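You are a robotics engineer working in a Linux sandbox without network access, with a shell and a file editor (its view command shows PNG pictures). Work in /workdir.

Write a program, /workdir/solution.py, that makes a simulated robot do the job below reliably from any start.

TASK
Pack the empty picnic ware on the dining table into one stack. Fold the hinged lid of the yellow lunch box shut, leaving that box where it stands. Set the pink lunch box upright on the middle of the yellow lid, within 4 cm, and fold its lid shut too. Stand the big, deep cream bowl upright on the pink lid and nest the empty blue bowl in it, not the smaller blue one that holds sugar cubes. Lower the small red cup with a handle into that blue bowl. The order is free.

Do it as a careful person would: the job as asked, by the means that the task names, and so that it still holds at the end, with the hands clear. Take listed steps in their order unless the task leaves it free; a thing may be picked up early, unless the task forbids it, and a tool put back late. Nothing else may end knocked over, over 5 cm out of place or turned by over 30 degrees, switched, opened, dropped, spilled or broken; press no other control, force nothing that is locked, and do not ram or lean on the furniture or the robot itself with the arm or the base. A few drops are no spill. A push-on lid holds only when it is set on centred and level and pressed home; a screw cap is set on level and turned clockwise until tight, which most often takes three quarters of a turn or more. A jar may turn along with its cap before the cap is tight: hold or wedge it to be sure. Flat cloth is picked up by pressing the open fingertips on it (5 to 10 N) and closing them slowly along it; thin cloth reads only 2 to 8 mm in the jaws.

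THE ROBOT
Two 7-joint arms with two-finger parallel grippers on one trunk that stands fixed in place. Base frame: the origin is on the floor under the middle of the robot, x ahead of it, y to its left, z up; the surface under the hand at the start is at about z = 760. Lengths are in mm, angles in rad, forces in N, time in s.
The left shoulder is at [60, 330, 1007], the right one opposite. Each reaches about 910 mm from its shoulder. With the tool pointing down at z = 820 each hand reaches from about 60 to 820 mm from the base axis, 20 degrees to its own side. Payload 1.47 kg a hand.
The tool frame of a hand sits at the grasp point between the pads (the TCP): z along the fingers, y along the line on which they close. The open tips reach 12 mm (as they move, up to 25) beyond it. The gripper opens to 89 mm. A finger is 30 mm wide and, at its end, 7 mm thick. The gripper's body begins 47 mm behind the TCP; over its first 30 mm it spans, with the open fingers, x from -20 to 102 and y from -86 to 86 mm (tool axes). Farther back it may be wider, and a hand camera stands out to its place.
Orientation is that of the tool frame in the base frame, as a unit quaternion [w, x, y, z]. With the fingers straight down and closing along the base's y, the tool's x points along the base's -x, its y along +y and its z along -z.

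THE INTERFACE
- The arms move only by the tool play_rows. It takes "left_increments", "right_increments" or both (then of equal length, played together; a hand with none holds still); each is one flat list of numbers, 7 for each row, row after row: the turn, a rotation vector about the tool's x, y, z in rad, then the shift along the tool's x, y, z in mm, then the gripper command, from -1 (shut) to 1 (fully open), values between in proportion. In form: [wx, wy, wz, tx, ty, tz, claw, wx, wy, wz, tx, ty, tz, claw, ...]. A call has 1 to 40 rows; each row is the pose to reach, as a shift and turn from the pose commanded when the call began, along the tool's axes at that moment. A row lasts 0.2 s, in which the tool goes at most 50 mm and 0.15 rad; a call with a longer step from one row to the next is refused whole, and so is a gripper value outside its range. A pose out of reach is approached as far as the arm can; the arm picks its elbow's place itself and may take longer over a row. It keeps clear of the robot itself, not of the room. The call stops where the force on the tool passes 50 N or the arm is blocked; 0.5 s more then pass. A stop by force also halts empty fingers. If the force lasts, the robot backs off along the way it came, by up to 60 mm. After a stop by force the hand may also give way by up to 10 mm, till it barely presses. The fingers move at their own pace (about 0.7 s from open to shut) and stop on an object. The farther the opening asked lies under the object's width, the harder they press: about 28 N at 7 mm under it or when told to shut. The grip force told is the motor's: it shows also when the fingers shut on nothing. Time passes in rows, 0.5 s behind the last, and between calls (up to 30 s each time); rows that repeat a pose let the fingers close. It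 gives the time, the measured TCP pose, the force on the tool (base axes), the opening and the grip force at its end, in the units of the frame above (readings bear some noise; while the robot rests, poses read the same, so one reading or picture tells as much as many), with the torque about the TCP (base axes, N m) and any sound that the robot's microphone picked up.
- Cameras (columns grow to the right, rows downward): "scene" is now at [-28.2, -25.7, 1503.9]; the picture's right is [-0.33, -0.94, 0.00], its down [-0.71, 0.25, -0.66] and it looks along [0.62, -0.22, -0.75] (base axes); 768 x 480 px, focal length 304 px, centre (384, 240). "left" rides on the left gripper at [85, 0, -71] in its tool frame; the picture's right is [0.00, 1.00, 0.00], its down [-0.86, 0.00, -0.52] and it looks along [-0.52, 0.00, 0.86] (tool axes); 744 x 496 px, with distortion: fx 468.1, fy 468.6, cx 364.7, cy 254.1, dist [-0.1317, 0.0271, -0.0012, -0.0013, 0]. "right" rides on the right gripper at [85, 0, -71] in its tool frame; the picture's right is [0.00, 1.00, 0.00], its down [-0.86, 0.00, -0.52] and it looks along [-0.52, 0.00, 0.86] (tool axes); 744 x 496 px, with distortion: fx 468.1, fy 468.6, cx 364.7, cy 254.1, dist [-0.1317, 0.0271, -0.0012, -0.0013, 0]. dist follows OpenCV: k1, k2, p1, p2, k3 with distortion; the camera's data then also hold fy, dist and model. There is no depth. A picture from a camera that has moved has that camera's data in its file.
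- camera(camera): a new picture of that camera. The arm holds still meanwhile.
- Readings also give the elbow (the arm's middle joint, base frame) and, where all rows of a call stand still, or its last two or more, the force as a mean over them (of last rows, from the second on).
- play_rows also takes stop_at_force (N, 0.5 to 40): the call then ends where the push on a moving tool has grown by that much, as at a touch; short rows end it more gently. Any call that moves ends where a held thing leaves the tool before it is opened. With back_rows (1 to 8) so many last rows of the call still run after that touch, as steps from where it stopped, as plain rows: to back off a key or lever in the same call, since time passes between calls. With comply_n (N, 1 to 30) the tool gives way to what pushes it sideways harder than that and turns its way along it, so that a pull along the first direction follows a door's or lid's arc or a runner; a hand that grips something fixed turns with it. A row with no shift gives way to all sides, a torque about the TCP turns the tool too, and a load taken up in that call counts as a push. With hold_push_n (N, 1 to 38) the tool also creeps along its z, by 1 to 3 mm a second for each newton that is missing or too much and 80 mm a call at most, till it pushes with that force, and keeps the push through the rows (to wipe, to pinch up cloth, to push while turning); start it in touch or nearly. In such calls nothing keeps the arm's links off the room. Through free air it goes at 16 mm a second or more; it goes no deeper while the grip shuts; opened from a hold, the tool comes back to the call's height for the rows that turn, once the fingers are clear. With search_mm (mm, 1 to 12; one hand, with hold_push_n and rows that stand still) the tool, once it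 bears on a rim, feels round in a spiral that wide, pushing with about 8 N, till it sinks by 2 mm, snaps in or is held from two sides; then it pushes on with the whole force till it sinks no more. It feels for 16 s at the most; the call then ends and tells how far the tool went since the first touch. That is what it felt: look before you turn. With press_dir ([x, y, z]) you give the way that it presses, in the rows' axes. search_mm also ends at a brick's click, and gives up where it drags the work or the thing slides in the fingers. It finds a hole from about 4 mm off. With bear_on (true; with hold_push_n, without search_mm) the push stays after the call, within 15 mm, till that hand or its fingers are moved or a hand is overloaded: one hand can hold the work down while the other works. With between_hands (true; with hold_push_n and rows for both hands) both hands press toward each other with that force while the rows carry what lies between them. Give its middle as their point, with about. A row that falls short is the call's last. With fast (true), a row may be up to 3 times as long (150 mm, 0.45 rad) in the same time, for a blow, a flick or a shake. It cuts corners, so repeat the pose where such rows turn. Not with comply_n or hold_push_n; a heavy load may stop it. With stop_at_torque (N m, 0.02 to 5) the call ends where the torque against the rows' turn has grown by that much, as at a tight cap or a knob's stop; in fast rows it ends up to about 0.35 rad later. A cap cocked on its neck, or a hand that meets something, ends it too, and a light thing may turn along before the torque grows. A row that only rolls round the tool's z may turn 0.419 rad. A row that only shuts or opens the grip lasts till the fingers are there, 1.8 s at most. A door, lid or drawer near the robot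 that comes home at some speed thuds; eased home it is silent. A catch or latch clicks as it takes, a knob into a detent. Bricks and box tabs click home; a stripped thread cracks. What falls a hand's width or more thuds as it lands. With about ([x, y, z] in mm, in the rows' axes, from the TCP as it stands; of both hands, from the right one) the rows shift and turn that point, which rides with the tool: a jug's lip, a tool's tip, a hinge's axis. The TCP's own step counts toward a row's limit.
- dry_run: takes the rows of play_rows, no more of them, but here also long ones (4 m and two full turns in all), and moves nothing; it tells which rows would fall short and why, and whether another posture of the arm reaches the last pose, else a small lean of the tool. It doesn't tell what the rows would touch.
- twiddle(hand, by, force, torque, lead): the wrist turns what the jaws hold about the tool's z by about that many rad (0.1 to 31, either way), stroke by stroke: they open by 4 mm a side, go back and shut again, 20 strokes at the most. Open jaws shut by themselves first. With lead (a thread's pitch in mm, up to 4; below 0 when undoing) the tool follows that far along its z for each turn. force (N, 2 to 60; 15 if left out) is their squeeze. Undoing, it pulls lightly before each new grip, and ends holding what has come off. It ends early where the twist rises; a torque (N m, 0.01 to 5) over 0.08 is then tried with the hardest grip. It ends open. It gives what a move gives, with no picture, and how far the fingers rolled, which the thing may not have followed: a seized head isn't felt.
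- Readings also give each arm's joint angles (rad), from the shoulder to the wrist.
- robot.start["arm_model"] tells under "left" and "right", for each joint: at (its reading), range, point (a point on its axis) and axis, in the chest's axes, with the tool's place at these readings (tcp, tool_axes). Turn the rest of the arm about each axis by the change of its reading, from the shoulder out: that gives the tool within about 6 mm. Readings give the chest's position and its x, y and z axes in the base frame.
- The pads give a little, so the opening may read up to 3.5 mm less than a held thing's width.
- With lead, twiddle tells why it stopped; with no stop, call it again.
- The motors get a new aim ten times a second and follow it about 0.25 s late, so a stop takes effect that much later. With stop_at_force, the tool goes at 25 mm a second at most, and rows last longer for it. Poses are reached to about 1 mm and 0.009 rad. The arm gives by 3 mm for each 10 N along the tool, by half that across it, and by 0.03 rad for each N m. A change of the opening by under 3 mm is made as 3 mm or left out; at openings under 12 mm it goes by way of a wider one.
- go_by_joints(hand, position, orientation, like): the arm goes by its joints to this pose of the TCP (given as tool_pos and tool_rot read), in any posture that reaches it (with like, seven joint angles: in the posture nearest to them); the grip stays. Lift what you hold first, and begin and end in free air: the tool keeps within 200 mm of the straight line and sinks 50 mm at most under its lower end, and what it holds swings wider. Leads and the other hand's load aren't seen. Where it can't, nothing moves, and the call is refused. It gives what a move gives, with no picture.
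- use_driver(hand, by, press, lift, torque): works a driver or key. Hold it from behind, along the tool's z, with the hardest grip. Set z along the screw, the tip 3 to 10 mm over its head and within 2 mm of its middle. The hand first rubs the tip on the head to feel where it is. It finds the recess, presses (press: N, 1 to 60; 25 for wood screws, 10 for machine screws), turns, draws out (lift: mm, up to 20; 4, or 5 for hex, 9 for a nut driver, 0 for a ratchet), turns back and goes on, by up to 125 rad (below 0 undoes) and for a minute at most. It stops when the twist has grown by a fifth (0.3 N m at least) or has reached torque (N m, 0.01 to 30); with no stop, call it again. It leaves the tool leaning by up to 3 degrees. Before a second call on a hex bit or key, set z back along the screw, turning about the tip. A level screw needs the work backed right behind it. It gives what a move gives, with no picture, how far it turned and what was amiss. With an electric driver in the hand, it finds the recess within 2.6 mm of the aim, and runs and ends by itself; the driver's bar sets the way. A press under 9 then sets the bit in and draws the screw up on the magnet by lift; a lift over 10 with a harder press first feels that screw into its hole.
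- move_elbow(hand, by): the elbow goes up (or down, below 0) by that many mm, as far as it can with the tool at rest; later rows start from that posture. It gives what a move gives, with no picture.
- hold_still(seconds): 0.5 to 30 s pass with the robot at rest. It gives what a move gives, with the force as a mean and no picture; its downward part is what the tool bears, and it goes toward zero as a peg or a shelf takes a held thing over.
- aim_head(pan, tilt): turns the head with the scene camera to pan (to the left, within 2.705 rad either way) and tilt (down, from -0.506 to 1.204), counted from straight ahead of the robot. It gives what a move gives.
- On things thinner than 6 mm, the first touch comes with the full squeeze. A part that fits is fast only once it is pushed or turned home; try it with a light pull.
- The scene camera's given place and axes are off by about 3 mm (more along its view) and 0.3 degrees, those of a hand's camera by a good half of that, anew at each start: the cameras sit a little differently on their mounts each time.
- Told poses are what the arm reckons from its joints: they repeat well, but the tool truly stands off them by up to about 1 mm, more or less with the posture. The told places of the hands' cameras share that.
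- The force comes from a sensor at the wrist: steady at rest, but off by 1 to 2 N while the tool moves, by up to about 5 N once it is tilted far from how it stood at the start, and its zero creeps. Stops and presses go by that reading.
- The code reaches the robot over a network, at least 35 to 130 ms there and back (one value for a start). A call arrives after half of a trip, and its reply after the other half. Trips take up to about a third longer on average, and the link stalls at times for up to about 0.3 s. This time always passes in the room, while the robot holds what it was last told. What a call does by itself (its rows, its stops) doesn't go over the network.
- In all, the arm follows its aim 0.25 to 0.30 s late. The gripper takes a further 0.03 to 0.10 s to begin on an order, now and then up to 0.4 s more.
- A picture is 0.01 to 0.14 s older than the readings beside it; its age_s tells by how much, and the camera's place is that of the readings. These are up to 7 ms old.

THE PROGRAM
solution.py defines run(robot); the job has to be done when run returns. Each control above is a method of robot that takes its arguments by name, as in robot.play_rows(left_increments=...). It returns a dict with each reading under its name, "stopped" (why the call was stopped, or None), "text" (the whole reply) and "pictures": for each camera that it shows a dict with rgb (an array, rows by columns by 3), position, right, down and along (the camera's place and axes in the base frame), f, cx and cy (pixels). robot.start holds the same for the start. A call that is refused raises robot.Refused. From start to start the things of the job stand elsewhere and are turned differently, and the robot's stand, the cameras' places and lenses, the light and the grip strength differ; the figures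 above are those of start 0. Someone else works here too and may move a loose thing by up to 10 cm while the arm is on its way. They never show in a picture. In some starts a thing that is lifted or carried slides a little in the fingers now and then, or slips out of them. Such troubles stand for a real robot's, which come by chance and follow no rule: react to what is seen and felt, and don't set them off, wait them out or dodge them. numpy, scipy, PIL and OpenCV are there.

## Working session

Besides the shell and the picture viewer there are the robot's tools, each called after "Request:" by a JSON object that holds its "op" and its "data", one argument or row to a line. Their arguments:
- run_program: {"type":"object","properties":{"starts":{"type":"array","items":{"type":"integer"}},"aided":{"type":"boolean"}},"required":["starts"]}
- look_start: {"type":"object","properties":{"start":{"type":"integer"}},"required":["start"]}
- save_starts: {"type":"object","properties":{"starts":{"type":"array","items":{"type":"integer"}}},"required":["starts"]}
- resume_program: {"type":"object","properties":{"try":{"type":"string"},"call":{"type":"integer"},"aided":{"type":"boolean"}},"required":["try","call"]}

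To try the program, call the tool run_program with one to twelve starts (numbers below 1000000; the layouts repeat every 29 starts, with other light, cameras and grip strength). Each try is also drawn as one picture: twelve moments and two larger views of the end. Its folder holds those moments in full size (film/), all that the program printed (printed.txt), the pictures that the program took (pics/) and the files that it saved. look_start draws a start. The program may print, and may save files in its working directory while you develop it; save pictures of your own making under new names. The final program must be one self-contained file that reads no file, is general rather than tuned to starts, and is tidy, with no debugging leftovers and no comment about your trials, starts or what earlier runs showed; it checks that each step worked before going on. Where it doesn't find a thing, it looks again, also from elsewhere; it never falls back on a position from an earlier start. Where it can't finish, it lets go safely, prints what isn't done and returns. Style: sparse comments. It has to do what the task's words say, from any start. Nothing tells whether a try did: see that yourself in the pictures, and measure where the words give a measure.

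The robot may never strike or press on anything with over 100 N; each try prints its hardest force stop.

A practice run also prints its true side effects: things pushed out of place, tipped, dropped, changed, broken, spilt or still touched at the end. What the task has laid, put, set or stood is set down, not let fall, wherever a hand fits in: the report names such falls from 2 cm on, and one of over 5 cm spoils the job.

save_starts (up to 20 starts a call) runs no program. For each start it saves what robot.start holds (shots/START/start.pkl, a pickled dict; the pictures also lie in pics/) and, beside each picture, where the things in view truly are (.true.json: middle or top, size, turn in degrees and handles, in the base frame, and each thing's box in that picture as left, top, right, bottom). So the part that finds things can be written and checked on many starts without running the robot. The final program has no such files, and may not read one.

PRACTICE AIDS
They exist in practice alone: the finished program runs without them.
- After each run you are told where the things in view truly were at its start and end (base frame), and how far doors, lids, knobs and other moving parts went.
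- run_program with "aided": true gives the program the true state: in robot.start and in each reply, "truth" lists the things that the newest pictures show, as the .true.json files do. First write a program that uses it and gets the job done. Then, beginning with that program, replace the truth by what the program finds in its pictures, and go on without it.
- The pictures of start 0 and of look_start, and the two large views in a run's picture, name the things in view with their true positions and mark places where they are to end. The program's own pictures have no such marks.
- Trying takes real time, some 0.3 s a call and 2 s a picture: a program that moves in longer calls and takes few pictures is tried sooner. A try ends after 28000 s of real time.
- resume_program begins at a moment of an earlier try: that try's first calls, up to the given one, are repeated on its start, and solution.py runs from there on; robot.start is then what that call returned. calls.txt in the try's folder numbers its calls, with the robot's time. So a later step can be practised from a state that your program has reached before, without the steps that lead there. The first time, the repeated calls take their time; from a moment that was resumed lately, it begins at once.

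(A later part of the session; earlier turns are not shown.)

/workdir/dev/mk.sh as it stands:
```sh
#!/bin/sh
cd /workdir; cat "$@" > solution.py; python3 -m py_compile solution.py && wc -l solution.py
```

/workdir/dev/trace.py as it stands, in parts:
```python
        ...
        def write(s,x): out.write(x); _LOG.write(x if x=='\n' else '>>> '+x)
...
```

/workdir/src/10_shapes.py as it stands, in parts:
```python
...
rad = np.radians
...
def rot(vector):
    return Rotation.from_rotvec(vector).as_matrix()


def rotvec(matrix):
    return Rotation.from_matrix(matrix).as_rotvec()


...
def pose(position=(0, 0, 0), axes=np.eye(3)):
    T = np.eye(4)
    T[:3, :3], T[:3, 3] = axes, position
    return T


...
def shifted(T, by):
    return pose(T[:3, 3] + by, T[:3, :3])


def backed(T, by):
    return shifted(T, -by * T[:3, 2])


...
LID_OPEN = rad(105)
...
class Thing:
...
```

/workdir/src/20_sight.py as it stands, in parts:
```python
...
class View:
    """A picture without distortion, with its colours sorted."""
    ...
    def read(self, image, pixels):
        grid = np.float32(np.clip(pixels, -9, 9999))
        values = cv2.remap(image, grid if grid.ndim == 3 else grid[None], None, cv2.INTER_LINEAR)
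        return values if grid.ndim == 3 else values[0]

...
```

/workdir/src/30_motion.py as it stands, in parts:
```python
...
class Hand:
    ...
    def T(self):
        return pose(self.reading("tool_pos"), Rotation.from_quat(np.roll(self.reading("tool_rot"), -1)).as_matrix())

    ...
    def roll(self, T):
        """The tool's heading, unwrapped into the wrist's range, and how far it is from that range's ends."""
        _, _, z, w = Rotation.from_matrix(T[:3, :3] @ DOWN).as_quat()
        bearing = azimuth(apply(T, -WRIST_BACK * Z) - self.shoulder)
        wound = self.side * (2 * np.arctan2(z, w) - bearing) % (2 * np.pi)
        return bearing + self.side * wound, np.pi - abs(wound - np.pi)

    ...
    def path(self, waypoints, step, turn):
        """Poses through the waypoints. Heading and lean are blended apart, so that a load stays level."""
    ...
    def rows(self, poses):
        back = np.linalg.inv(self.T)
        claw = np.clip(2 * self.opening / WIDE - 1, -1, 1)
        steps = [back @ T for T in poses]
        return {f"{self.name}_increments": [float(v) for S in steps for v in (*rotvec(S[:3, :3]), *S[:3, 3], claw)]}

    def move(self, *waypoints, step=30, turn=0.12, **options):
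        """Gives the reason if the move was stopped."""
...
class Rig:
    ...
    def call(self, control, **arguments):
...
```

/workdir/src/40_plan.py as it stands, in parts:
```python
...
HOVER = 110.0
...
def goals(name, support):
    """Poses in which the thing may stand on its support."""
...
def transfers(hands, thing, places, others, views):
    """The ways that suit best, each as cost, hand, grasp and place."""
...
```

Request:
{"op": "run_program", "data": {
  "starts": [4,5,6,7,8,9],
  "aided": true
}}

```text
start 4: the program ran to its end; ended at 242 s after 150 calls; force stops 0; side effects: none; picture: runs/010_start4/film.png
truly, at the start (base frame, mm): lunch box lid middle [328.0, -200.0, 870.0], turned to 105.0 degrees (shut 0.0, open 105.0); lunch box middle [399.0, 74.0, 781.0], turned 117.0 degrees; second lunch box lid middle [299.0, 24.0, 870.0], turned to 105.0 degrees (shut 0.0, open 105.0); mixing bowl middle [662.0, -261.0, 795.0], turned -173.0 degrees; soup bowl middle [667.0, 31.0, 791.0], turned -77.0 degrees; coffee cup middle [751.0, 190.0, 788.0], turned 107.0 degrees; lunch box middle [440.0, -200.0, 781.0], turned 90.0 degrees
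truly, at the end (base frame, mm): lunch box lid middle [444.0, -199.0, 827.0], turned to -0.0 degrees (shut 0.0, open 105.0); lunch box middle [442.0, -197.0, 856.0], turned 91.0 degrees; second lunch box lid middle [445.0, -197.0, 901.0], turned to -0.0 degrees (shut 0.0, open 105.0); mixing bowl middle [435.0, -204.0, 944.0], turned -151.0 degrees; soup bowl middle [434.0, -206.0, 944.0], turned -35.0 degrees; coffee cup middle [443.0, -203.0, 945.0], turned 89.0 degrees; nutcracker lever middle [630.0, 529.0, 939.0], turned to 0.0 degrees (shut 0.0, open 60.0)
truly, parts that move: lunch box lid turns from 0 (shut) to 105 (open) degrees: 105 at the start, -0 to 105 on the way, -0 at the end; second lunch box lid turns from 0 (shut) to 105 (open) degrees: 105 at the start, -0 to 105 on the way, -0 at the end; nutcracker lever turns from 0 (shut) to 60 (open) degrees: 0 at the start, 0 to 0 on the way, 0 at the end; music box lid turns from 0 (shut) to 100 (open) degrees: -0 at the start, -0 to -0 on the way, -0 at the end; coffee mill crank turns from 0 (shut) to 360 (open) degrees: 0 at the start, 0 to 0 on the way, 0 at the end; music box crank turns from 0 (shut) to 360 (open) degrees: 0 at the start, 0 to 0 on the way, 0 at the end; soda stand head slides from 0 (shut) to 150 (open) mm: 0 at the start, 0 to 0 on the way, 0 at the end; soda siphon stand gas button slides from 0 (shut) to 6 (open) mm: -0 at the start, -0 to -0 on the way, -0 at the end
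Done.

start 5: the program ran to its end; ended at 245 s after 173 calls; force stops 0; side effects: none; picture: runs/010_start5/film.png
truly, at the start (base frame, mm): lunch box lid middle [278.0, -100.0, 870.0], turned to 105.0 degrees (shut 0.0, open 105.0); lunch box middle [301.0, 284.0, 781.0], turned -40.0 degrees; second lunch box lid middle [373.0, 369.0, 870.0], turned to 105.0 degrees (shut 0.0, open 105.0); mixing bowl middle [586.0, -97.0, 795.0], turned -117.0 degrees; soup bowl middle [593.0, 133.0, 791.0], turned -88.0 degrees; coffee cup middle [710.0, 279.0, 788.0], turned 97.0 degrees; lunch box middle [390.0, -100.0, 781.0], turned 90.0 degrees
truly, at the end (base frame, mm): lunch box lid middle [392.0, -100.0, 827.0], turned to -0.0 degrees (shut 0.0, open 105.0); lunch box middle [391.0, -100.0, 856.0], turned -90.0 degrees; second lunch box lid middle [389.0, -100.0, 901.0], turned to -0.0 degrees (shut 0.0, open 105.0); mixing bowl middle [389.0, -99.0, 944.0], turned -116.0 degrees; soup bowl middle [392.0, -97.0, 944.0], turned -113.0 degrees; coffee cup middle [397.0, -92.0, 947.0], turned 41.0 degrees; nutcracker lever middle [580.0, 628.0, 939.0], turned to 0.0 degrees (shut 0.0, open 60.0); music box lid middle [568.0, -430.0, 840.0], turned to -0.0 degrees (shut 0.0, open 100.0)
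truly, parts that move: lunch box lid turns from 0 (shut) to 105 (open) degrees: 105 at the start, -0 to 105 on the way, -0 at the end; second lunch box lid turns from 0 (shut) to 105 (open) degrees: 105 at the start, -0 to 105 on the way, -0 at the end; nutcracker lever turns from 0 (shut) to 60 (open) degrees: 0 at the start, 0 to 0 on the way, 0 at the end; music box lid turns from 0 (shut) to 100 (open) degrees: -0 at the start, -0 to -0 on the way, -0 at the end; coffee mill crank turns from 0 (shut) to 360 (open) degrees: 0 at the start, 0 to 0 on the way, 0 at the end; music box crank turns from 0 (shut) to 360 (open) degrees: 0 at the start, 0 to 0 on the way, 0 at the end; soda stand head slides from 0 (shut) to 150 (open) mm: 0 at the start, 0 to 0 on the way, 0 at the end; soda siphon stand gas button slides from 0 (shut) to 6 (open) mm: -0 at the start, -0 to -0 on the way, -0 at the end
set the pink box on the yellow one: pink slid in the fingers
Done.

start 6: the program ran to its end; ended at 260 s after 154 calls; force stops 0; side effects: none; picture: runs/010_start6/film.png
truly, at the start (base frame, mm): lunch box lid middle [278.0, -150.0, 870.0], turned to 105.0 degrees (shut 0.0, open 105.0); lunch box middle [358.0, 217.0, 781.0], turned 29.0 degrees; second lunch box lid middle [304.0, 315.0, 870.0], turned to 105.0 degrees (shut 0.0, open 105.0); mixing bowl middle [598.0, -263.0, 795.0], turned -160.0 degrees; soup bowl middle [584.0, 101.0, 791.0], turned 176.0 degrees; coffee cup middle [621.0, 310.0, 788.0], turned 137.0 degrees; music box lid middle [568.0, -480.0, 840.0], turned to -0.0 degrees (shut 0.0, open 100.0); lunch box middle [390.0, -150.0, 781.0], turned 90.0 degrees
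truly, at the end (base frame, mm): lunch box lid middle [392.0, -151.0, 827.0], turned to -0.0 degrees (shut 0.0, open 105.0); lunch box middle [392.0, -146.0, 856.0], turned 91.0 degrees; second lunch box lid middle [395.0, -146.0, 901.0], turned to -0.0 degrees (shut 0.0, open 105.0); mixing bowl middle [391.0, -145.0, 944.0], turned -122.0 degrees; soup bowl middle [387.0, -142.0, 944.0], turned 160.0 degrees; coffee cup middle [384.0, -141.0, 945.0], turned 140.0 degrees; nutcracker lever middle [580.0, 578.0, 939.0], turned to 0.0 degrees (shut 0.0, open 60.0); music box lid middle [568.0, -480.0, 840.0], turned to -0.0 degrees (shut 0.0, open 100.0)
truly, parts that move: lunch box lid turns from 0 (shut) to 105 (open) degrees: 105 at the start, -0 to 105 on the way, -0 at the end; second lunch box lid turns from 0 (shut) to 105 (open) degrees: 105 at the start, -0 to 105 on the way, -0 at the end; music box lid turns from 0 (shut) to 100 (open) degrees: -0 at the start, -0 to -0 on the way, -0 at the end; nutcracker lever turns from 0 (shut) to 60 (open) degrees: 0 at the start, 0 to 0 on the way, 0 at the end; coffee mill crank turns from 0 (shut) to 360 (open) degrees: 0 at the start, 0 to 0 on the way, 0 at the end; music box crank turns from 0 (shut) to 360 (open) degrees: 0 at the start, 0 to 0 on the way, 0 at the end; soda stand head slides from 0 (shut) to 150 (open) mm: 0 at the start, 0 to 0 on the way, 0 at the end; soda siphon stand gas button slides from 0 (shut) to 6 (open) mm: -0 at the start, -0 to -0 on the way, -0 at the end
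Done.

start 7: the program ran to its end; ended at 287 s after 199 calls; force stops 0; side effects: none; picture: runs/010_start7/film.png
truly, at the start (base frame, mm): lunch box lid middle [328.0, -150.0, 870.0], turned to 105.0 degrees (shut 0.0, open 105.0); lunch box middle [361.0, 316.0, 781.0], turned -19.0 degrees; second lunch box lid middle [398.0, 422.0, 870.0], turned to 105.0 degrees (shut 0.0, open 105.0); mixing bowl middle [649.0, -266.0, 795.0], turned -76.0 degrees; soup bowl middle [715.0, 137.0, 791.0], turned -95.0 degrees; coffee cup middle [706.0, 317.0, 788.0], turned -174.0 degrees
truly, at the end (base frame, mm): lunch box lid middle [443.0, -150.0, 827.0], turned to -0.0 degrees (shut 0.0, open 105.0); lunch box middle [440.0, -153.0, 856.0], turned -90.0 degrees; second lunch box lid middle [438.0, -153.0, 901.0], turned to -0.0 degrees (shut 0.0, open 105.0); mixing bowl middle [433.0, -153.0, 944.0], turned -78.0 degrees; soup bowl middle [432.0, -151.0, 944.0], turned -114.0 degrees; coffee cup middle [424.0, -150.0, 947.0], turned 162.0 degrees; nutcracker lever middle [630.0, 578.0, 939.0], turned to 0.0 degrees (shut 0.0, open 60.0)
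truly, parts that move: lunch box lid turns from 0 (shut) to 105 (open) degrees: 105 at the start, -0 to 105 on the way, -0 at the end; second lunch box lid turns from 0 (shut) to 105 (open) degrees: 105 at the start, -0 to 105 on the way, -0 at the end; nutcracker lever turns from 0 (shut) to 60 (open) degrees: 0 at the start, 0 to 0 on the way, 0 at the end; music box lid turns from 0 (shut) to 100 (open) degrees: -0 at the start, -0 to -0 on the way, -0 at the end; coffee mill crank turns from 0 (shut) to 360 (open) degrees: 0 at the start, 0 to 0 on the way, 0 at the end; music box crank turns from 0 (shut) to 360 (open) degrees: 0 at the start, 0 to 0 on the way, 0 at the end; metronome weight slides from 0 (shut) to 90 (open) mm: 45 at the start, 45 to 45 on the way, 45 at the end; soda stand head slides from 0 (shut) to 150 (open) mm: 0 at the start, 0 to 0 on the way, 0 at the end
Done.

start 8: the program ran to its end; ended at 243 s after 154 calls; force stops 0; side effects: none; picture: runs/010_start8/film.png
truly, at the start (base frame, mm): lunch box lid middle [328.0, -150.0, 870.0], turned to 105.0 degrees (shut 0.0, open 105.0); lunch box middle [436.0, 178.0, 781.0], turned -83.0 degrees; second lunch box lid middle [547.0, 192.0, 870.0], turned to 105.0 degrees (shut 0.0, open 105.0); mixing bowl middle [642.0, -207.0, 795.0], turned -89.0 degrees; soup bowl middle [648.0, 86.0, 791.0], turned 160.0 degrees; coffee cup middle [719.0, 273.0, 788.0], turned 139.0 degrees; lunch box middle [440.0, -150.0, 781.0], turned 90.0 degrees
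truly, at the end (base frame, mm): lunch box lid middle [443.0, -150.0, 827.0], turned to -0.0 degrees (shut 0.0, open 105.0); lunch box middle [441.0, -146.0, 856.0], turned -90.0 degrees; second lunch box lid middle [438.0, -146.0, 901.0], turned to -0.0 degrees (shut 0.0, open 105.0); mixing bowl middle [436.0, -147.0, 944.0], turned -112.0 degrees; soup bowl middle [433.0, -147.0, 944.0], turned 155.0 degrees; coffee cup middle [431.0, -148.0, 945.0], turned 139.0 degrees; nutcracker lever middle [630.0, 578.0, 939.0], turned to 0.0 degrees (shut 0.0, open 60.0)
truly, parts that move: lunch box lid turns from 0 (shut) to 105 (open) degrees: 105 at the start, -0 to 105 on the way, -0 at the end; second lunch box lid turns from 0 (shut) to 105 (open) degrees: 105 at the start, -0 to 105 on the way, -0 at the end; nutcracker lever turns from 0 (shut) to 60 (open) degrees: 0 at the start, 0 to 0 on the way, 0 at the end; music box lid turns from 0 (shut) to 100 (open) degrees: -0 at the start, -0 to -0 on the way, -0 at the end; coffee mill crank turns from 0 (shut) to 360 (open) degrees: 0 at the start, 0 to 0 on the way, 0 at the end; music box crank turns from 0 (shut) to 360 (open) degrees: 0 at the start, 0 to 0 on the way, 0 at the end; soda stand head slides from 0 (shut) to 150 (open) mm: 0 at the start, 0 to 0 on the way, 0 at the end; soda siphon stand gas button slides from 0 (shut) to 6 (open) mm: -0 at the start, -0 to -0 on the way, -0 at the end
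Done.

start 9: the program ran to its end; ended at 258 s after 233 calls; force stops 0; side effects: none; picture: runs/010_start9/film.png
truly, at the start (base frame, mm): lunch box lid middle [328.0, -200.0, 870.0], turned to 105.0 degrees (shut 0.0, open 105.0); lunch box middle [390.0, 28.0, 781.0], turned -176.0 degrees; second lunch box lid middle [397.0, -77.0, 874.0], turned to 99.3 degrees (shut 0.0, open 105.0); mixing bowl middle [631.0, -248.0, 795.0], turned -8.0 degrees; soup bowl middle [634.0, -8.0, 791.0], turned -116.0 degrees; coffee cup middle [719.0, 172.0, 788.0], turned 16.0 degrees; lunch box middle [440.0, -200.0, 781.0], turned 90.0 degrees
truly, at the end (base frame, mm): lunch box lid middle [443.0, -200.0, 827.0], turned to -0.0 degrees (shut 0.0, open 105.0); lunch box middle [391.0, 160.0, 782.0], turned -180.0 degrees; second lunch box lid middle [391.0, 48.0, 870.0], turned to 105.0 degrees (shut 0.0, open 105.0); mixing bowl middle [631.0, -248.0, 795.0], turned -8.0 degrees; soup bowl middle [634.0, -8.0, 791.0], turned -116.0 degrees; coffee cup middle [719.0, 172.0, 788.0], turned 16.0 degrees; nutcracker lever middle [630.0, 529.0, 939.0], turned to 0.0 degrees (shut 0.0, open 60.0)
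truly, parts that move: lunch box lid turns from 0 (shut) to 105 (open) degrees: 105 at the start, -0 to 105 on the way, -0 at the end; second lunch box lid turns from 0 (shut) to 105 (open) degrees: 99.3 at the start, 99.3 to 105 on the way, 105 at the end; nutcracker lever turns from 0 (shut) to 60 (open) degrees: 0 at the start, 0 to 0 on the way, 0 at the end; coffee mill crank turns from 0 (shut) to 360 (open) degrees: 0 at the start, 0 to 0 on the way, 0 at the end; music box lid turns from 0 (shut) to 100 (open) degrees: -0 at the start, -0 to -0 on the way, -0 at the end; soda stand head slides from 0 (shut) to 150 (open) mm: 0 at the start, 0 to 0 on the way, 0 at the end
Not done: set the pink box on the yellow one; shut the pink lid; stand the cream bowl on the pink lid; nest the blue bowl in the cream one; lower the cup into the blue bowl
```

```bash
cd /workdir && grep -v "^   #" runs/010_start9/log.txt | grep -v "see .*\(cup\|blue\|cream\|yellow\)" | head -50 | cut -c1-200; echo; grep -H "SLID\|LOOSE\|UNSEEN\|MOVED\|>>>\|dry" runs/010_start[4-8]/log.txt | cut -c10-230
```

```text
 see #8 pink[390 29 781] t0 y94 lid99 m89 T[390 28 781] y94 lid99 t0
 near #10 yellow[438 -199 781] t0 y-0 lid105 m94 T[440 -200 781] y0 lid105 t0 
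 see #20 pink[390 29 781] t0 y94 lid106 m89 T[390 28 782] y94 lid105 t0
 dry run fails right [288 -2 797] [ 0.12  0.01 -0.99] [418 -95 871] [ 0.   -0.12 -0.99]
 dry run fails right [287 14 797] [ 0.12  0.01 -0.99] [434 -95 871] [ 0.   -0.12 -0.99]
 dry run fails right [288 -4 797] [ 0.14 -0.33 -0.93] [416 -95 871] [-0.34 -0.12 -0.93]
 dry run fails right [287 16 797] [ 0.09  0.35 -0.93] [435 -95 871] [ 0.34 -0.11 -0.93]
 dry run fails right [287 12 797] [ 0.14 -0.33 -0.93] [432 -95 871] [-0.34 -0.12 -0.93]
 dry run fails right [495 12 797] [-0.12 -0.01 -0.99] [421 -302 871] [-0.    0.12 -0.99]
 dry run fails right [494 26 797] [-0.09 -0.35 -0.93] [435 -301 871] [-0.34  0.11 -0.93]
 dry run fails right [493 28 797] [-0.12 -0.01 -0.99] [437 -301 871] [-0.    0.12 -0.99]
 dry run fails right [288 -2 797] [ 0.12  0.01 -0.99] [334 22 797] [ 0.09  0.09 -0.99]
 dry run fails right [287 14 797] [ 0.12  0.01 -0.99] [323 33 797] [ 0.09  0.09 -0.99]
 dry run fails right [288 -4 797] [ 0.14 -0.33 -0.93] [335 21 797] [ 0.32 -0.16 -0.93]
 dry run fails right [287 16 797] [ 0.09  0.35 -0.93] [287 106 797] [ 0.11  0.34 -0.93]
 dry run fails right [287 12 797] [ 0.14 -0.33 -0.93] [324 32 797] [ 0.32 -0.16 -0.93]
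PLAN pink left at [494 26 797] z [-0.09 -0.35 -0.93] x [-0.11  0.93 -0.34] cost 19.7 to [493 150 797] z [-0.11 -0.34 -0.93] cost 8.4
 near #22 pink[389 27 781] t0 y93 lid107 m88 T[390 28 782] y94 lid105 t0 
 near #24 pink[389 30 781] t0 y93 lid104 m91 T[390 28 782] y94 lid105 t0 
 held #30 pink[392 28 811] t3 y94 lid103 m97 T[392 29 810] y93 lid105 t2 
 held #33 pink[386 71 887] t2 y92 lid103 m91 T[386 72 887] y92 lid105 t1 
 held #36 pink[390 160 820] t0 y90 lid103 m96 T[389 161 820] y90 lid105 t2 
 see #45 pink[390 161 781] t0 y90 lid105 m93 T[390 160 782] y90 lid105 t0
 dry run fails right [286 136 797] [ 0.12  0.   -0.99] [417 -95 871] [ 0.   -0.12 -0.99]
 dry run fails right [286 152 797] [ 0.12  0.   -0.99] [433 -95 871] [ 0.   -0.12 -0.99]
 dry run fails right [493 137 797] [-0.12 -0.   -0.99] [417 -302 871] [-0.    0.12 -0.99]
 dry run fails right [286 135 797] [ 0.12 -0.34 -0.93] [415 -95 871] [-0.34 -0.12 -0.93]
 dry run fails right [286 154 797] [ 0.11  0.34 -0.93] [435 -95 871] [ 0.34 -0.11 -0.93]
 dry run fails left [493 137 797] [-0.12 -0.   -0.99] [465 -95 871] [ 0.   -0.12 -0.99]
 dry run fails right [286 151 797] [ 0.12 -0.34 -0.93] [431 -95 871] [-0.34 -0.12 -0.93]
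 dry run fails left [493 153 797] [-0.12 -0.   -0.99] [449 -95 871] [ 0.   -0.12 -0.99]
 dry run fails right [286 136 797] [ 0.12  0.   -0.99] [334 22 797] [ 0.09  0.09 -0.99]
PLAN pink left at [493 137 797] z [-0.12 -0.   -0.99] x [-0.  1.  0.] cost 11.6 to [493 136 797] z [-0.12  0.   -0.99] cost 3.8
 near #47 pink[389 161 781] t0 y90 lid107 m81 T[390 160 782] y90 lid105 t0 
 near #49 pink[390 162 781] t0 y90 lid101 m95 T[390 160 782] y90 lid105 t0 
 held #55 pink[390 164 811] t2 y90 lid103 m99 T[391 162 810] y90 lid105 t2 
 see #64 pink[390 157 781] t0 y90 lid105 m93 T[390 157 782] y90 lid105 t0
 dry run fails right [287 134 797] [ 0.12 -0.   -0.99] [417 -95 871] [ 0.   -0.12 -0.99]
 dry run fails right [287 150 797] [ 0.12 -0.   -0.99] [433 -95 871] [ 0.   -0.12 -0.99]
 dry run fails right [494 133 797] [-0.12  0.   -0.99] [418 -302 871] [-0.    0.12 -0.99]
 dry run fails right [287 132 797] [ 0.11 -0.34 -0.93] [415 -95 871] [-0.34 -0.12 -0.93]
 dry run fails right [287 151 797] [ 0.12  0.34 -0.93] [435 -95 871] [ 0.34 -0.11 -0.93]
 dry run fails left [494 133 797] [-0.12  0.   -0.99] [465 -95 871] [ 0.   -0.12 -0.99]
 dry run fails right [287 148 797] [ 0.11 -0.34 -0.93] [431 -95 871] [-0.34 -0.12 -0.93]
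 dry run fails right [494 149 797] [-0.12  0.   -0.99] [434 -302 871] [-0.    0.12 -0.99]
 dry run fails right [287 134 797] [ 0.12 -0.   -0.99] [334 22 797] [ 0.09  0.09 -0.99]
PLAN pink left at [494 133 797] z [-0.12  0.   -0.99] x [ 0.  1. -0.] cost 11.6 to [493 136 797] z [-0.12  0.   -0.99] cost 3.8
 near #66 pink[390 158 781] t0 y89 lid107 m81 T[390 157 782] y90 lid105 t0 
 near #68 pink[390 159 781] t0 y89 lid101 m95 T[390 157 782] y90 lid105 t0 
 held #74 pink[391 160 813] t2 y90 lid103 m98 T[391 158 812] y89 lid105 t1 

start4/log.txt: dry run fails right [621 -188 825] [ 0.14 -0.24 -0.96] [366 -166 972] [ 0.26 -0.09 -0.96]
start4/log.txt: dry run fails right [592 17 823] [ 0.33  0.09 -0.94] [369 -192 975] [ 0.34 -0.03 -0.94]
start4/log.txt: dry run fails left [751 178 806] [ 0.26 -0.43 -0.87] [434 -207 963] [ 0.21 -0.45 -0.87]
start4/log.txt: dry run fails left [752 179 806] [ 0.14 -0.48 -0.87] [437 -206 963] [ 0.25 -0.43 -0.87]
start4/log.txt:>>> Done.
start5/log.txt: dry run fails left [396 233 797] [-0.09  0.08 -0.99] [366 2 871] [ 0.   -0.12 -0.99]
start5/log.txt: dry run fails left [385 221 797] [-0.09  0.08 -0.99] [382 2 871] [ 0.   -0.12 -0.99]
start5/log.txt: dry run fails left [397 234 797] [ 0.14  0.33 -0.93] [364 2 871] [-0.34 -0.12 -0.93]
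start5/log.txt: dry run fails left [387 222 797] [ 0.14  0.33 -0.93] [380 2 871] [-0.34 -0.12 -0.93]
start5/log.txt: dry run fails left [384 220 797] [-0.31 -0.18 -0.93] [383 2 871] [ 0.34 -0.11 -0.93]
start5/log.txt:   #29 t67 l n5 [386 223 830] F[-1.1, 0.7, 2.9] g3.6   +1.6s rel[-7 -2 32] t0 SLID
start5/log.txt: held #31 pink[300 284 802] t5 y-132 lid104 m87 T[301 288 782] y-132 lid105 t0 LOOSE
start5/log.txt: held #33 pink[299 286 795] t5 y-132 lid104 m88 T[301 288 782] y-132 lid105 t0 LOOSE
start5/log.txt:   #34 t69 l n4 [385 222 844] F[-0.4, -0.5, -0.2] g0.0  stopped in row 3 (left hand): the held thing left the tool; the commanded pose is now the measured one +3.0s rel[-11 0 44] t0 SLID
start5/log.txt:>>> set the pink box on the yellow one: pink slid in the fingers
start5/log.txt: dry run fails left [394 235 797] [-0.09  0.08 -0.99] [366 2 871] [ 0.   -0.12 -0.99]
start5/log.txt: dry run fails left [383 223 797] [-0.09  0.08 -0.99] [382 2 871] [ 0.   -0.12 -0.99]
start5/log.txt: dry run fails left [395 236 797] [ 0.15  0.33 -0.93] [364 2 871] [-0.34 -0.11 -0.93]
start5/log.txt: dry run fails left [384 224 797] [ 0.15  0.33 -0.93] [380 2 871] [-0.34 -0.11 -0.93]
start5/log.txt: dry run fails left [382 221 797] [-0.32 -0.18 -0.93] [383 2 871] [ 0.34 -0.11 -0.93]
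start5/log.txt:   #52 t95 l n17 [395 -54 909] F[0.0, -0.4, -2.8] g3.1   +5.9s rel[-3 -0 8] t2 SLID
start5/log.txt:   #55 t98 l n9 [399 -204 912] F[-0.3, 0.1, -2.6] g3.1   +8.5s rel[-6 0 14] t4 SLID
start5/log.txt:   #58 t99 l n2 [398 -205 921] F[0.1, -0.2, -2.7] g3.1   +9.7s rel[-7 0 14] t3 SLID
start5/log.txt:   #59 t102 l n17 [399 -205 887] F[0.2, -0.1, -1.4] g2.7 stop=3.5 stopped in row 11 (left hand): TOUCH +12.5s rel[-7 -0 12] t2 SLID
start5/log.txt:   #111 t182 l n5 [528 168 856] F[0.2, -0.2, -2.1] g5.2   +1.6s rel[-1 -1 10] t2 SLID
start5/log.txt:   #114 t185 l n15 [427 81 1088] F[-0.1, 0.0, -2.5] g5.2   +5.4s rel[-2 -1 9] t1 SLID
start5/log.txt:   #117 t188 l n9 [341 -39 1088] F[-0.1, -0.1, -2.4] g5.2   +8.0s rel[-1 -1 9] t0 SLID
start5/log.txt:   #120 t189 l n1 [345 -41 1088] F[-0.3, 0.0, -2.4] g5.2   +9.2s rel[-1 -1 9] t3 SLID
start5/log.txt:   #121 t195 l n32 [345 -41 999] F[-0.2, 0.0, -2.3] g3.6 stop=3.5 stopped in row 25 (left hand): TOUCH +14.7s rel[0 -2 12] t4 SLID
start5/log.txt: dry run fails left [705 264 807] [ 0.03 -0.26 -0.97] [396 -103 964] [ 0.13 -0.22 -0.97]
start5/log.txt: dry run fails left [705 264 807] [ 0.09 -0.24 -0.97] [393 -104 964] [ 0.11 -0.23 -0.97]
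start5/log.txt:>>> Done.
start6/log.txt: dry run fails left [437 292 797] [-0.11 -0.06 -0.99] [367 -42 871] [ 0.   -0.12 -0.99]
start6/log.txt: dry run fails left [444 278 797] [-0.11 -0.06 -0.99] [383 -42 871] [ 0.   -0.12 -0.99]
start6/log.txt: dry run fails left [521 143 823] [ 0.3  -0.17 -0.94] [346 -86 975] [ 0.22 -0.26 -0.94]
start6/log.txt:>>> Done.
start7/log.txt: dry run fails left [466 305 797] [-0.12  0.04 -0.99] [415 -47 871] [ 0.   -0.12 -0.99]
start7/log.txt: dry run fails left [460 289 797] [-0.12  0.04 -0.99] [431 -47 871] [ 0.   -0.12 -0.99]
start7/log.txt: dry run fails left [466 306 797] [ 0.    0.36 -0.93] [413 -47 871] [-0.34 -0.11 -0.93]
start7/log.txt: dry run fails left [461 291 797] [ 0.    0.36 -0.93] [429 -47 871] [-0.34 -0.11 -0.93]
start7/log.txt: dry run fails left [460 288 797] [-0.22 -0.29 -0.93] [433 -47 871] [ 0.34 -0.11 -0.93]
start7/log.txt: dry run fails right [266 359 797] [ 0.22  0.29 -0.93] [449 -47 871] [ 0.34 -0.11 -0.93]
start7/log.txt: dry run fails right [461 291 797] [ 0.    0.36 -0.93] [449 -253 871] [ 0.34  0.11 -0.93]
start7/log.txt: dry run fails left [461 291 797] [ 0.    0.36 -0.93] [429 -47 871] [-0.34 -0.11 -0.93]
start7/log.txt: dry run fails left [466 305 797] [-0.12  0.04 -0.99] [446 250 797] [-0.09 -0.09 -0.99]
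start7/log.txt: dry run fails left [460 289 797] [-0.12  0.04 -0.99] [457 239 797] [-0.09 -0.09 -0.99]
start7/log.txt: dry run fails left [466 306 797] [ 0.    0.36 -0.93] [481 105 797] [ 0.16  0.32 -0.93]
start7/log.txt: dry run fails left [461 291 797] [ 0.    0.36 -0.93] [470 94 797] [ 0.16  0.32 -0.93]
start7/log.txt: dry run fails right [458 102 797] [ 0.    0.12 -0.99] [415 -47 871] [ 0.   -0.12 -0.99]
start7/log.txt: dry run fails right [442 102 797] [ 0.    0.12 -0.99] [431 -47 871] [ 0.   -0.12 -0.99]
start7/log.txt: dry run fails right [460 102 797] [ 0.34  0.11 -0.93] [413 -47 871] [-0.34 -0.11 -0.93]
start7/log.txt: dry run fails right [444 102 797] [ 0.34  0.11 -0.93] [429 -47 871] [-0.34 -0.11 -0.93]
start7/log.txt: dry run fails left [649 172 823] [ 0.3  -0.17 -0.94] [389 -101 975] [ 0.22 -0.26 -0.94]
start7/log.txt:>>> Done.
start8/log.txt: dry run fails left [471 81 797] [-0.02  0.12 -0.99] [414 -43 871] [ 0.   -0.12 -0.99]
start8/log.txt: dry run fails left [455 79 797] [-0.02  0.12 -0.99] [430 -43 871] [ 0.   -0.12 -0.99]
start8/log.txt: dry run fails left [473 81 797] [ 0.32  0.16 -0.93] [412 -43 871] [-0.34 -0.11 -0.93]
start8/log.txt: dry run fails right [471 81 797] [-0.02  0.12 -0.99] [414 -43 871] [ 0.   -0.12 -0.99]
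start8/log.txt:>>> Done.
```

View /workdir/runs/010_start9/film.png

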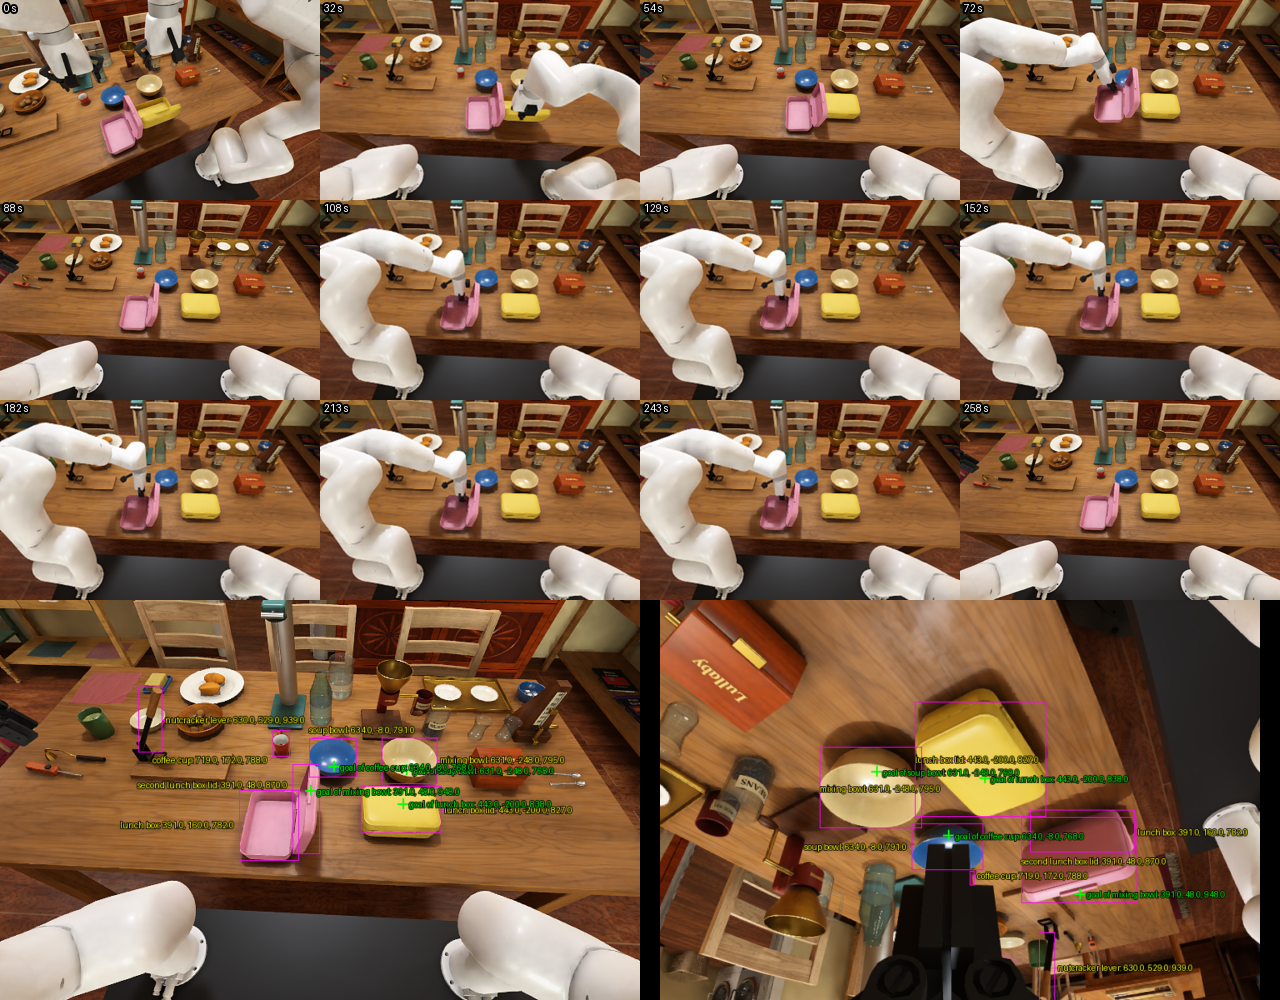

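```bash
cd /workdir && sed -n 18,24p runs/010_start9/calls.txt; cat > dev/x5.py <<'E'
def run(robot):
    rig=Rig.__new__(Rig); rig.robot=robot; rig.state=dict(robot.start); rig.clicks=0
    rig.hands=[Hand(rig,'left'),Hand(rig,'right')]
    pink=Thing('pink',pose([390,28,760],rot(rad(94)*Z)),LID_OPEN); yellow=Thing('yellow',pose([440,-200,760]))
    others=[yellow,Thing('cream',pose([631,-248,760])),Thing('blue',pose([634,-8,760]))]
    V=[View(rig.call('camera',camera='scene')['pictures']['scene'],np.ones(3))]
    for c,hand,g,place in transfers(rig.hands,pink,goals('pink',yellow),others,V)[:2]:
        pick,put=pink.T@g.T,place@g.T
        W=[backed(pick, HOVER), pick, shifted(pick, 80 * Z), shifted(put, 90 * Z), put]
        for step,turn,ws in ((140,.4,W),(60,.2,W),(140,.4,W[:2]),(30,.12,W[:1])):
            P=hand.path([hand.T,*ws],step,turn)
            try: t=robot.dry_run(**hand.rows(P[:40]))['text']
            except robot.Refused as e: t='REFUSED '+str(e)
            print(hand.name,len(P),'yaws',[round(hand.roll(T)[0],2) for T in [hand.T]+ws],t[:520])
        print([T[:3,3].round().tolist() for T in hand.path([hand.T,*W],140,.4)])
E
dev/mk.sh src/*.py dev/x5.py
```

```text
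18 53.9 s camera
19 54.1 s camera
20 54.2 s camera
21 55.1 s dry_run
22 55.2 s dry_run
23 55.3 s dry_run
24 55.4 s dry_run
1247 solution.py
```

Request:
{"op": "resume_program", "data": {
  "try": "010_start9",
  "call": 20
}}

```text
start 9: the program ran to its end; ended at 55 s after 9 calls; force stops 0; side effects: none; picture: runs/011_start9/film.png
truly, at the start (base frame, mm): lunch box lid middle [328.0, -200.0, 870.0], turned to 105.0 degrees (shut 0.0, open 105.0); lunch box middle [390.0, 28.0, 781.0], turned -176.0 degrees; second lunch box lid middle [397.0, -77.0, 874.0], turned to 99.3 degrees (shut 0.0, open 105.0); mixing bowl middle [631.0, -248.0, 795.0], turned -8.0 degrees; soup bowl middle [634.0, -8.0, 791.0], turned -116.0 degrees; coffee cup middle [719.0, 172.0, 788.0], turned 16.0 degrees; lunch box middle [440.0, -200.0, 781.0], turned 90.0 degrees
truly, at the end (base frame, mm): lunch box lid middle [443.0, -200.0, 827.0], turned to -0.0 degrees (shut 0.0, open 105.0); lunch box middle [390.0, 28.0, 782.0], turned -176.0 degrees; second lunch box lid middle [397.0, -83.0, 870.0], turned to 105.0 degrees (shut 0.0, open 105.0); mixing bowl middle [631.0, -248.0, 795.0], turned -8.0 degrees; soup bowl middle [634.0, -8.0, 791.0], turned -116.0 degrees; coffee cup middle [719.0, 172.0, 788.0], turned 16.0 degrees; nutcracker lever middle [630.0, 529.0, 939.0], turned to 0.0 degrees (shut 0.0, open 60.0)
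truly, parts that move: lunch box lid turns from 0 (shut) to 105 (open) degrees: 105 at the start, -0 to 105 on the way, -0 at the end; second lunch box lid turns from 0 (shut) to 105 (open) degrees: 99.3 at the start, 99.3 to 105 on the way, 105 at the end; coffee mill crank turns from 0 (shut) to 360 (open) degrees: 0 at the start, 0 to 0 on the way, 0 at the end; music box lid turns from 0 (shut) to 100 (open) degrees: -0 at the start, -0 to -0 on the way, -0 at the end; nutcracker lever turns from 0 (shut) to 60 (open) degrees: 0 at the start, 0 to 0 on the way, 0 at the end
rad; another posture of the arm reaches the last pose)
right 11 yaws [np.float64(-5.28), np.float64(-1.5), np.float64(-1.5)] right hand would fall short: row 9, 10, 11 (row 9: the arm would meet the robot's body; short by 19.0 mm and 1.92 rad; another posture of the arm reaches the last pose)
right 32 yaws [np.float64(-5.28), np.float64(-1.5)] right hand would fall short: row 27, 28, 29, 30, 31, 32 (row 27: the arm would meet the robot's body; short by 6.0 mm and 2.094 rad; another posture of the arm reaches the last pose)
[[305.0, -450.0, 1162.0], [302.0, -400.0, 1133.0], [299.0, -351.0, 1105.0], [295.0, -301.0, 1077.0], [292.0, -252.0, 1049.0], [289.0, -202.0, 1020.0], [285.0, -153.0, 992.0], [282.0, -103.0, 964.0], [279.0, -54.0, 935.0], [275.0, -4.0, 907.0], [289.0, -3.0, 798.0], [289.0, -3.0, 878.0], [314.0, -22.0, 895.0], [340.0, -41.0, 912.0], [365.0, -59.0, 928.0], [391.0, -78.0, 945.0], [416.0, -97.0, 962.0], [416.0, -97.0, 872.0]]
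right 18 yaws [np.float64(-5.28), np.float64(-1.5), np.float64(-1.5), np.float64(-1.5), np.float64(-3.14), np.float64(-3.14)] right hand would fall short: row 9, 10, 11, 12, 13, 14, 15 (row 9: the arm would meet the robot's body; short by 19.0 mm and 1.955 rad; another posture of the arm reaches the last pose)
right 34 yaws [np.float64(-5.28), np.float64(-1.5), np.float64(-1.5), np.float64(-1.5), np.float64(-3.14), np.float64(-3.14)] right hand would fall short: row 16, 17, 18, 19, 20, 21, 22, 23, 24, 25, 26, 27 (row 16: the arm would meet the robot's body; short by 11.0 mm and 2.129 rad; another posture of the arm reaches the last pose)
right 11 yaws [np.float64(-5.28), np.float64(-1.5), np.float64(-1.5)] right hand would fall short: row 9, 10, 11 (row 9: the arm would meet the robot's body; short by 19.0 mm and 1.955 rad; another posture of the arm reaches the last pose)
right 32 yaws [np.float64(-5.28), np.float64(-1.5)] right hand would fall short: row 27, 28, 29, 30, 31, 32 (row 27: the arm would meet the robot's body; short by 6.0 mm and 2.147 rad; another posture of the arm reaches the last pose)
[[305.0, -448.0, 1162.0], [302.0, -397.0, 1133.0], [298.0, -346.0, 1105.0], [295.0, -295.0, 1077.0], [291.0, -244.0, 1049.0], [288.0, -193.0, 1020.0], [284.0, -142.0, 992.0], [281.0, -90.0, 964.0], [278.0, -39.0, 935.0], [274.0, 12.0, 907.0], [287.0, 13.0, 798.0], [287.0, 13.0, 878.0], [316.0, -9.0, 895.0], [345.0, -31.0, 912.0], [374.0, -53.0, 928.0], [403.0, -75.0, 945.0], [432.0, -97.0, 962.0], [432.0, -97.0, 872.0]]
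```

```bash
cd /workdir && cut -c1-420 runs/011_start9/printed.txt | grep -v '^\[\[' | sed 's/np.float64//g'; cat dev/kin.py | head -70
```

```text
right 18 yaws [(-5.28), (-1.5), (-1.5), (-1.5), (-3.14), (-3.14)] right hand would fall short: row 9, 10, 11, 12, 13, 14, 15 (row 9: the arm would meet the robot's body; short by 19.0 mm and 1.92 rad; another posture of the arm reaches the last pose)
right 34 yaws [(-5.28), (-1.5), (-1.5), (-1.5), (-3.14), (-3.14)] right hand would fall short: row 16, 17, 18, 19, 20, 21, 22, 23, 24, 25, 26, 27 (row 16: the arm would meet the robot's body; short by 10.0 mm and 2.112 rad; another posture of the arm reaches the last pose)
right 11 yaws [(-5.28), (-1.5), (-1.5)] right hand would fall short: row 9, 10, 11 (row 9: the arm would meet the robot's body; short by 19.0 mm and 1.92 rad; another posture of the arm reaches the last pose)
right 32 yaws [(-5.28), (-1.5)] right hand would fall short: row 27, 28, 29, 30, 31, 32 (row 27: the arm would meet the robot's body; short by 6.0 mm and 2.094 rad; another posture of the arm reaches the last pose)
right 18 yaws [(-5.28), (-1.5), (-1.5), (-1.5), (-3.14), (-3.14)] right hand would fall short: row 9, 10, 11, 12, 13, 14, 15 (row 9: the arm would meet the robot's body; short by 19.0 mm and 1.955 rad; another posture of the arm reaches the last pose)
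right 34 yaws [(-5.28), (-1.5), (-1.5), (-1.5), (-3.14), (-3.14)] right hand would fall short: row 16, 17, 18, 19, 20, 21, 22, 23, 24, 25, 26, 27 (row 16: the arm would meet the robot's body; short by 11.0 mm and 2.129 rad; another posture of the arm reaches the last pose)
right 11 yaws [(-5.28), (-1.5), (-1.5)] right hand would fall short: row 9, 10, 11 (row 9: the arm would meet the robot's body; short by 19.0 mm and 1.955 rad; another posture of the arm reaches the last pose)
right 32 yaws [(-5.28), (-1.5)] right hand would fall short: row 27, 28, 29, 30, 31, 32 (row 27: the arm would meet the robot's body; short by 6.0 mm and 2.147 rad; another posture of the arm reaches the last pose)
import pickle,numpy as np,re
from scipy.spatial.transform import Rotation as Rot
np.set_printoptions(precision=3,suppress=True,linewidth=180)
def rot(v): return Rot.from_rotvec(v).as_matrix()
def fk(m,q):
    R=np.eye(3);t=np.zeros(3);P=[];A=[]
    for a,p,d in zip(np.array(m['axis']),np.array(m['point']),np.array(q)-m['at']):
        P.append(R@p+t);A.append(R@a)
        S=rot(a*d); t=t+R@(p-S@p); R=R@S
    return np.array(P)+[0,0,1007],np.array(A),R@m['tcp']+t+[0,0,1007],R@np.array(m['tool_axes']).T
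if __name__=='__main__':
    d=pickle.load(open('shots/3/start.pkl','rb'))
    for h in('left','right'):
        P,A,t,R=fk(d['arm_model'][h],np.zeros(7)); print(h,'\n',np.c_[P,A],t,'\n',R)
    for l in open('runs/006_start3/log.txt'):
        m=re.match(r'(.*) t ([\d.]+) (\w+) (\[.*?\]).* q (\[.*?\])',l)
        if m and not m[1].startswith(('press','shut','open','out','lifted')):
            P,A,t,R=fk(d['arm_model'][m[3]],eval(m[5])); print(m[1][:8].ljust(8),m[2],m[3][0],m[4],'err',np.round(np.linalg.norm(t-eval(m[4]))),'elbow',P[3].round(),'wrist',P[5].round(),m[5])
```

```bash
cd /workdir && python3 - <<'E'
def sub(f,a,b):
    s=open(f).read(); assert s.count(a)==1,(f,a,s.count(a)); open(f,'w').write(s.replace(a,b))
sub('src/30_motion.py','''        steps = [back @ T for T in poses]
        return {f"{self.name}_increments": [float(v) for S in steps for v in (*rotvec(S[:3, :3]), *S[:3, 3], claw)]}
''','''        rows, spin = [], np.array([0.0, 0.0, 0.0, 1.0])
        for step in (back @ T for T in poses):
            quaternion = Rotation.from_matrix(step[:3, :3]).as_quat()
            spin = quaternion if quaternion @ spin > 0 else -quaternion  # turns beyond pi don't wrap
            sine = max(np.linalg.norm(spin[:3]), 1e-9)
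            rows += [*(2 * np.arctan2(sine, spin[3]) * spin[:3] / sine), *step[:3, 3], claw]
        return {f"{self.name}_increments": [float(value) for value in rows]}
''')
s=open('dev/x5.py').read()
a=s.index("    for c,hand,g,place in transfers")
s=s[:a]+'''    for c,hand,g,place in transfers(rig.hands,pink,goals('pink',yellow),others,V)[:8]:
        pick,put=pink.T@g.T,place@g.T
        W=[backed(pick, HOVER), pick, shifted(pick, 80 * Z), shifted(put, 90 * Z), put]
        P=hand.path([hand.T,*W],140,.4)
        try: t=robot.dry_run(**hand.rows(P[:40]))['text']
        except robot.Refused as e: t='REFUSED '+str(e)
        print(hand.name,len(P),pick[:3,3].round(),t[:200])
    c,hand,g,place=transfers(rig.hands,pink,goals('pink',yellow),others,V)[0]
    T=backed(pink.T@g.T,HOVER+60)
    print(hand.move(shifted(T,80*Z),T,step=34,turn=.13),np.abs(hand.T-T).max())
'''
open('dev/x5.py','w').write(s)
E
dev/mk.sh src/*.py dev/x5.py
```

```text
1253 solution.py
```

Request:
{"op": "resume_program", "data": {
  "try": "010_start9",
  "call": 20
}}

```text
start 9: the program ran to its end; ended at 63 s after 10 calls; force stops 0; side effects: none; picture: runs/012_start9/film.png
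truly, at the start (base frame, mm): lunch box lid middle [328.0, -200.0, 870.0], turned to 105.0 degrees (shut 0.0, open 105.0); lunch box middle [390.0, 28.0, 781.0], turned -176.0 degrees; second lunch box lid middle [397.0, -77.0, 874.0], turned to 99.3 degrees (shut 0.0, open 105.0); mixing bowl middle [631.0, -248.0, 795.0], turned -8.0 degrees; soup bowl middle [634.0, -8.0, 791.0], turned -116.0 degrees; coffee cup middle [719.0, 172.0, 788.0], turned 16.0 degrees; lunch box middle [440.0, -200.0, 781.0], turned 90.0 degrees
truly, at the end (base frame, mm): lunch box lid middle [443.0, -200.0, 827.0], turned to -0.0 degrees (shut 0.0, open 105.0); lunch box middle [390.0, 28.0, 782.0], turned -176.0 degrees; second lunch box lid middle [397.0, -83.0, 870.0], turned to 105.0 degrees (shut 0.0, open 105.0); mixing bowl middle [631.0, -248.0, 795.0], turned -8.0 degrees; soup bowl middle [634.0, -8.0, 791.0], turned -116.0 degrees; coffee cup middle [719.0, 172.0, 788.0], turned 16.0 degrees; lunch box middle [441.0, -200.0, 782.0], turned 90.0 degrees; nutcracker lever middle [630.0, 529.0, 939.0], turned to 0.0 degrees (shut 0.0, open 60.0)
truly, parts that move: lunch box lid turns from 0 (shut) to 105 (open) degrees: 105 at the start, -0 to 105 on the way, -0 at the end; second lunch box lid turns from 0 (shut) to 105 (open) degrees: 99.3 at the start, 99.3 to 105 on the way, 105 at the end; nutcracker lever turns from 0 (shut) to 60 (open) degrees: 0 at the start, 0 to 0 on the way, 0 at the end
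right 18 [289.  -3. 798.] every row is in reach
right 18 [287.  13. 798.] every row is in reach
right 18 [289.  -5. 798.] every row is in reach
right 18 [287.  15. 798.] every row is in reach
right 18 [288.  11. 798.] every row is in reach
right 18 [495.  11. 798.] every row is in reach
right 18 [494.  26. 798.] every row is in reach
left 13 [289.  -3. 798.] every row is in reach
None 0.9298849791819066
```

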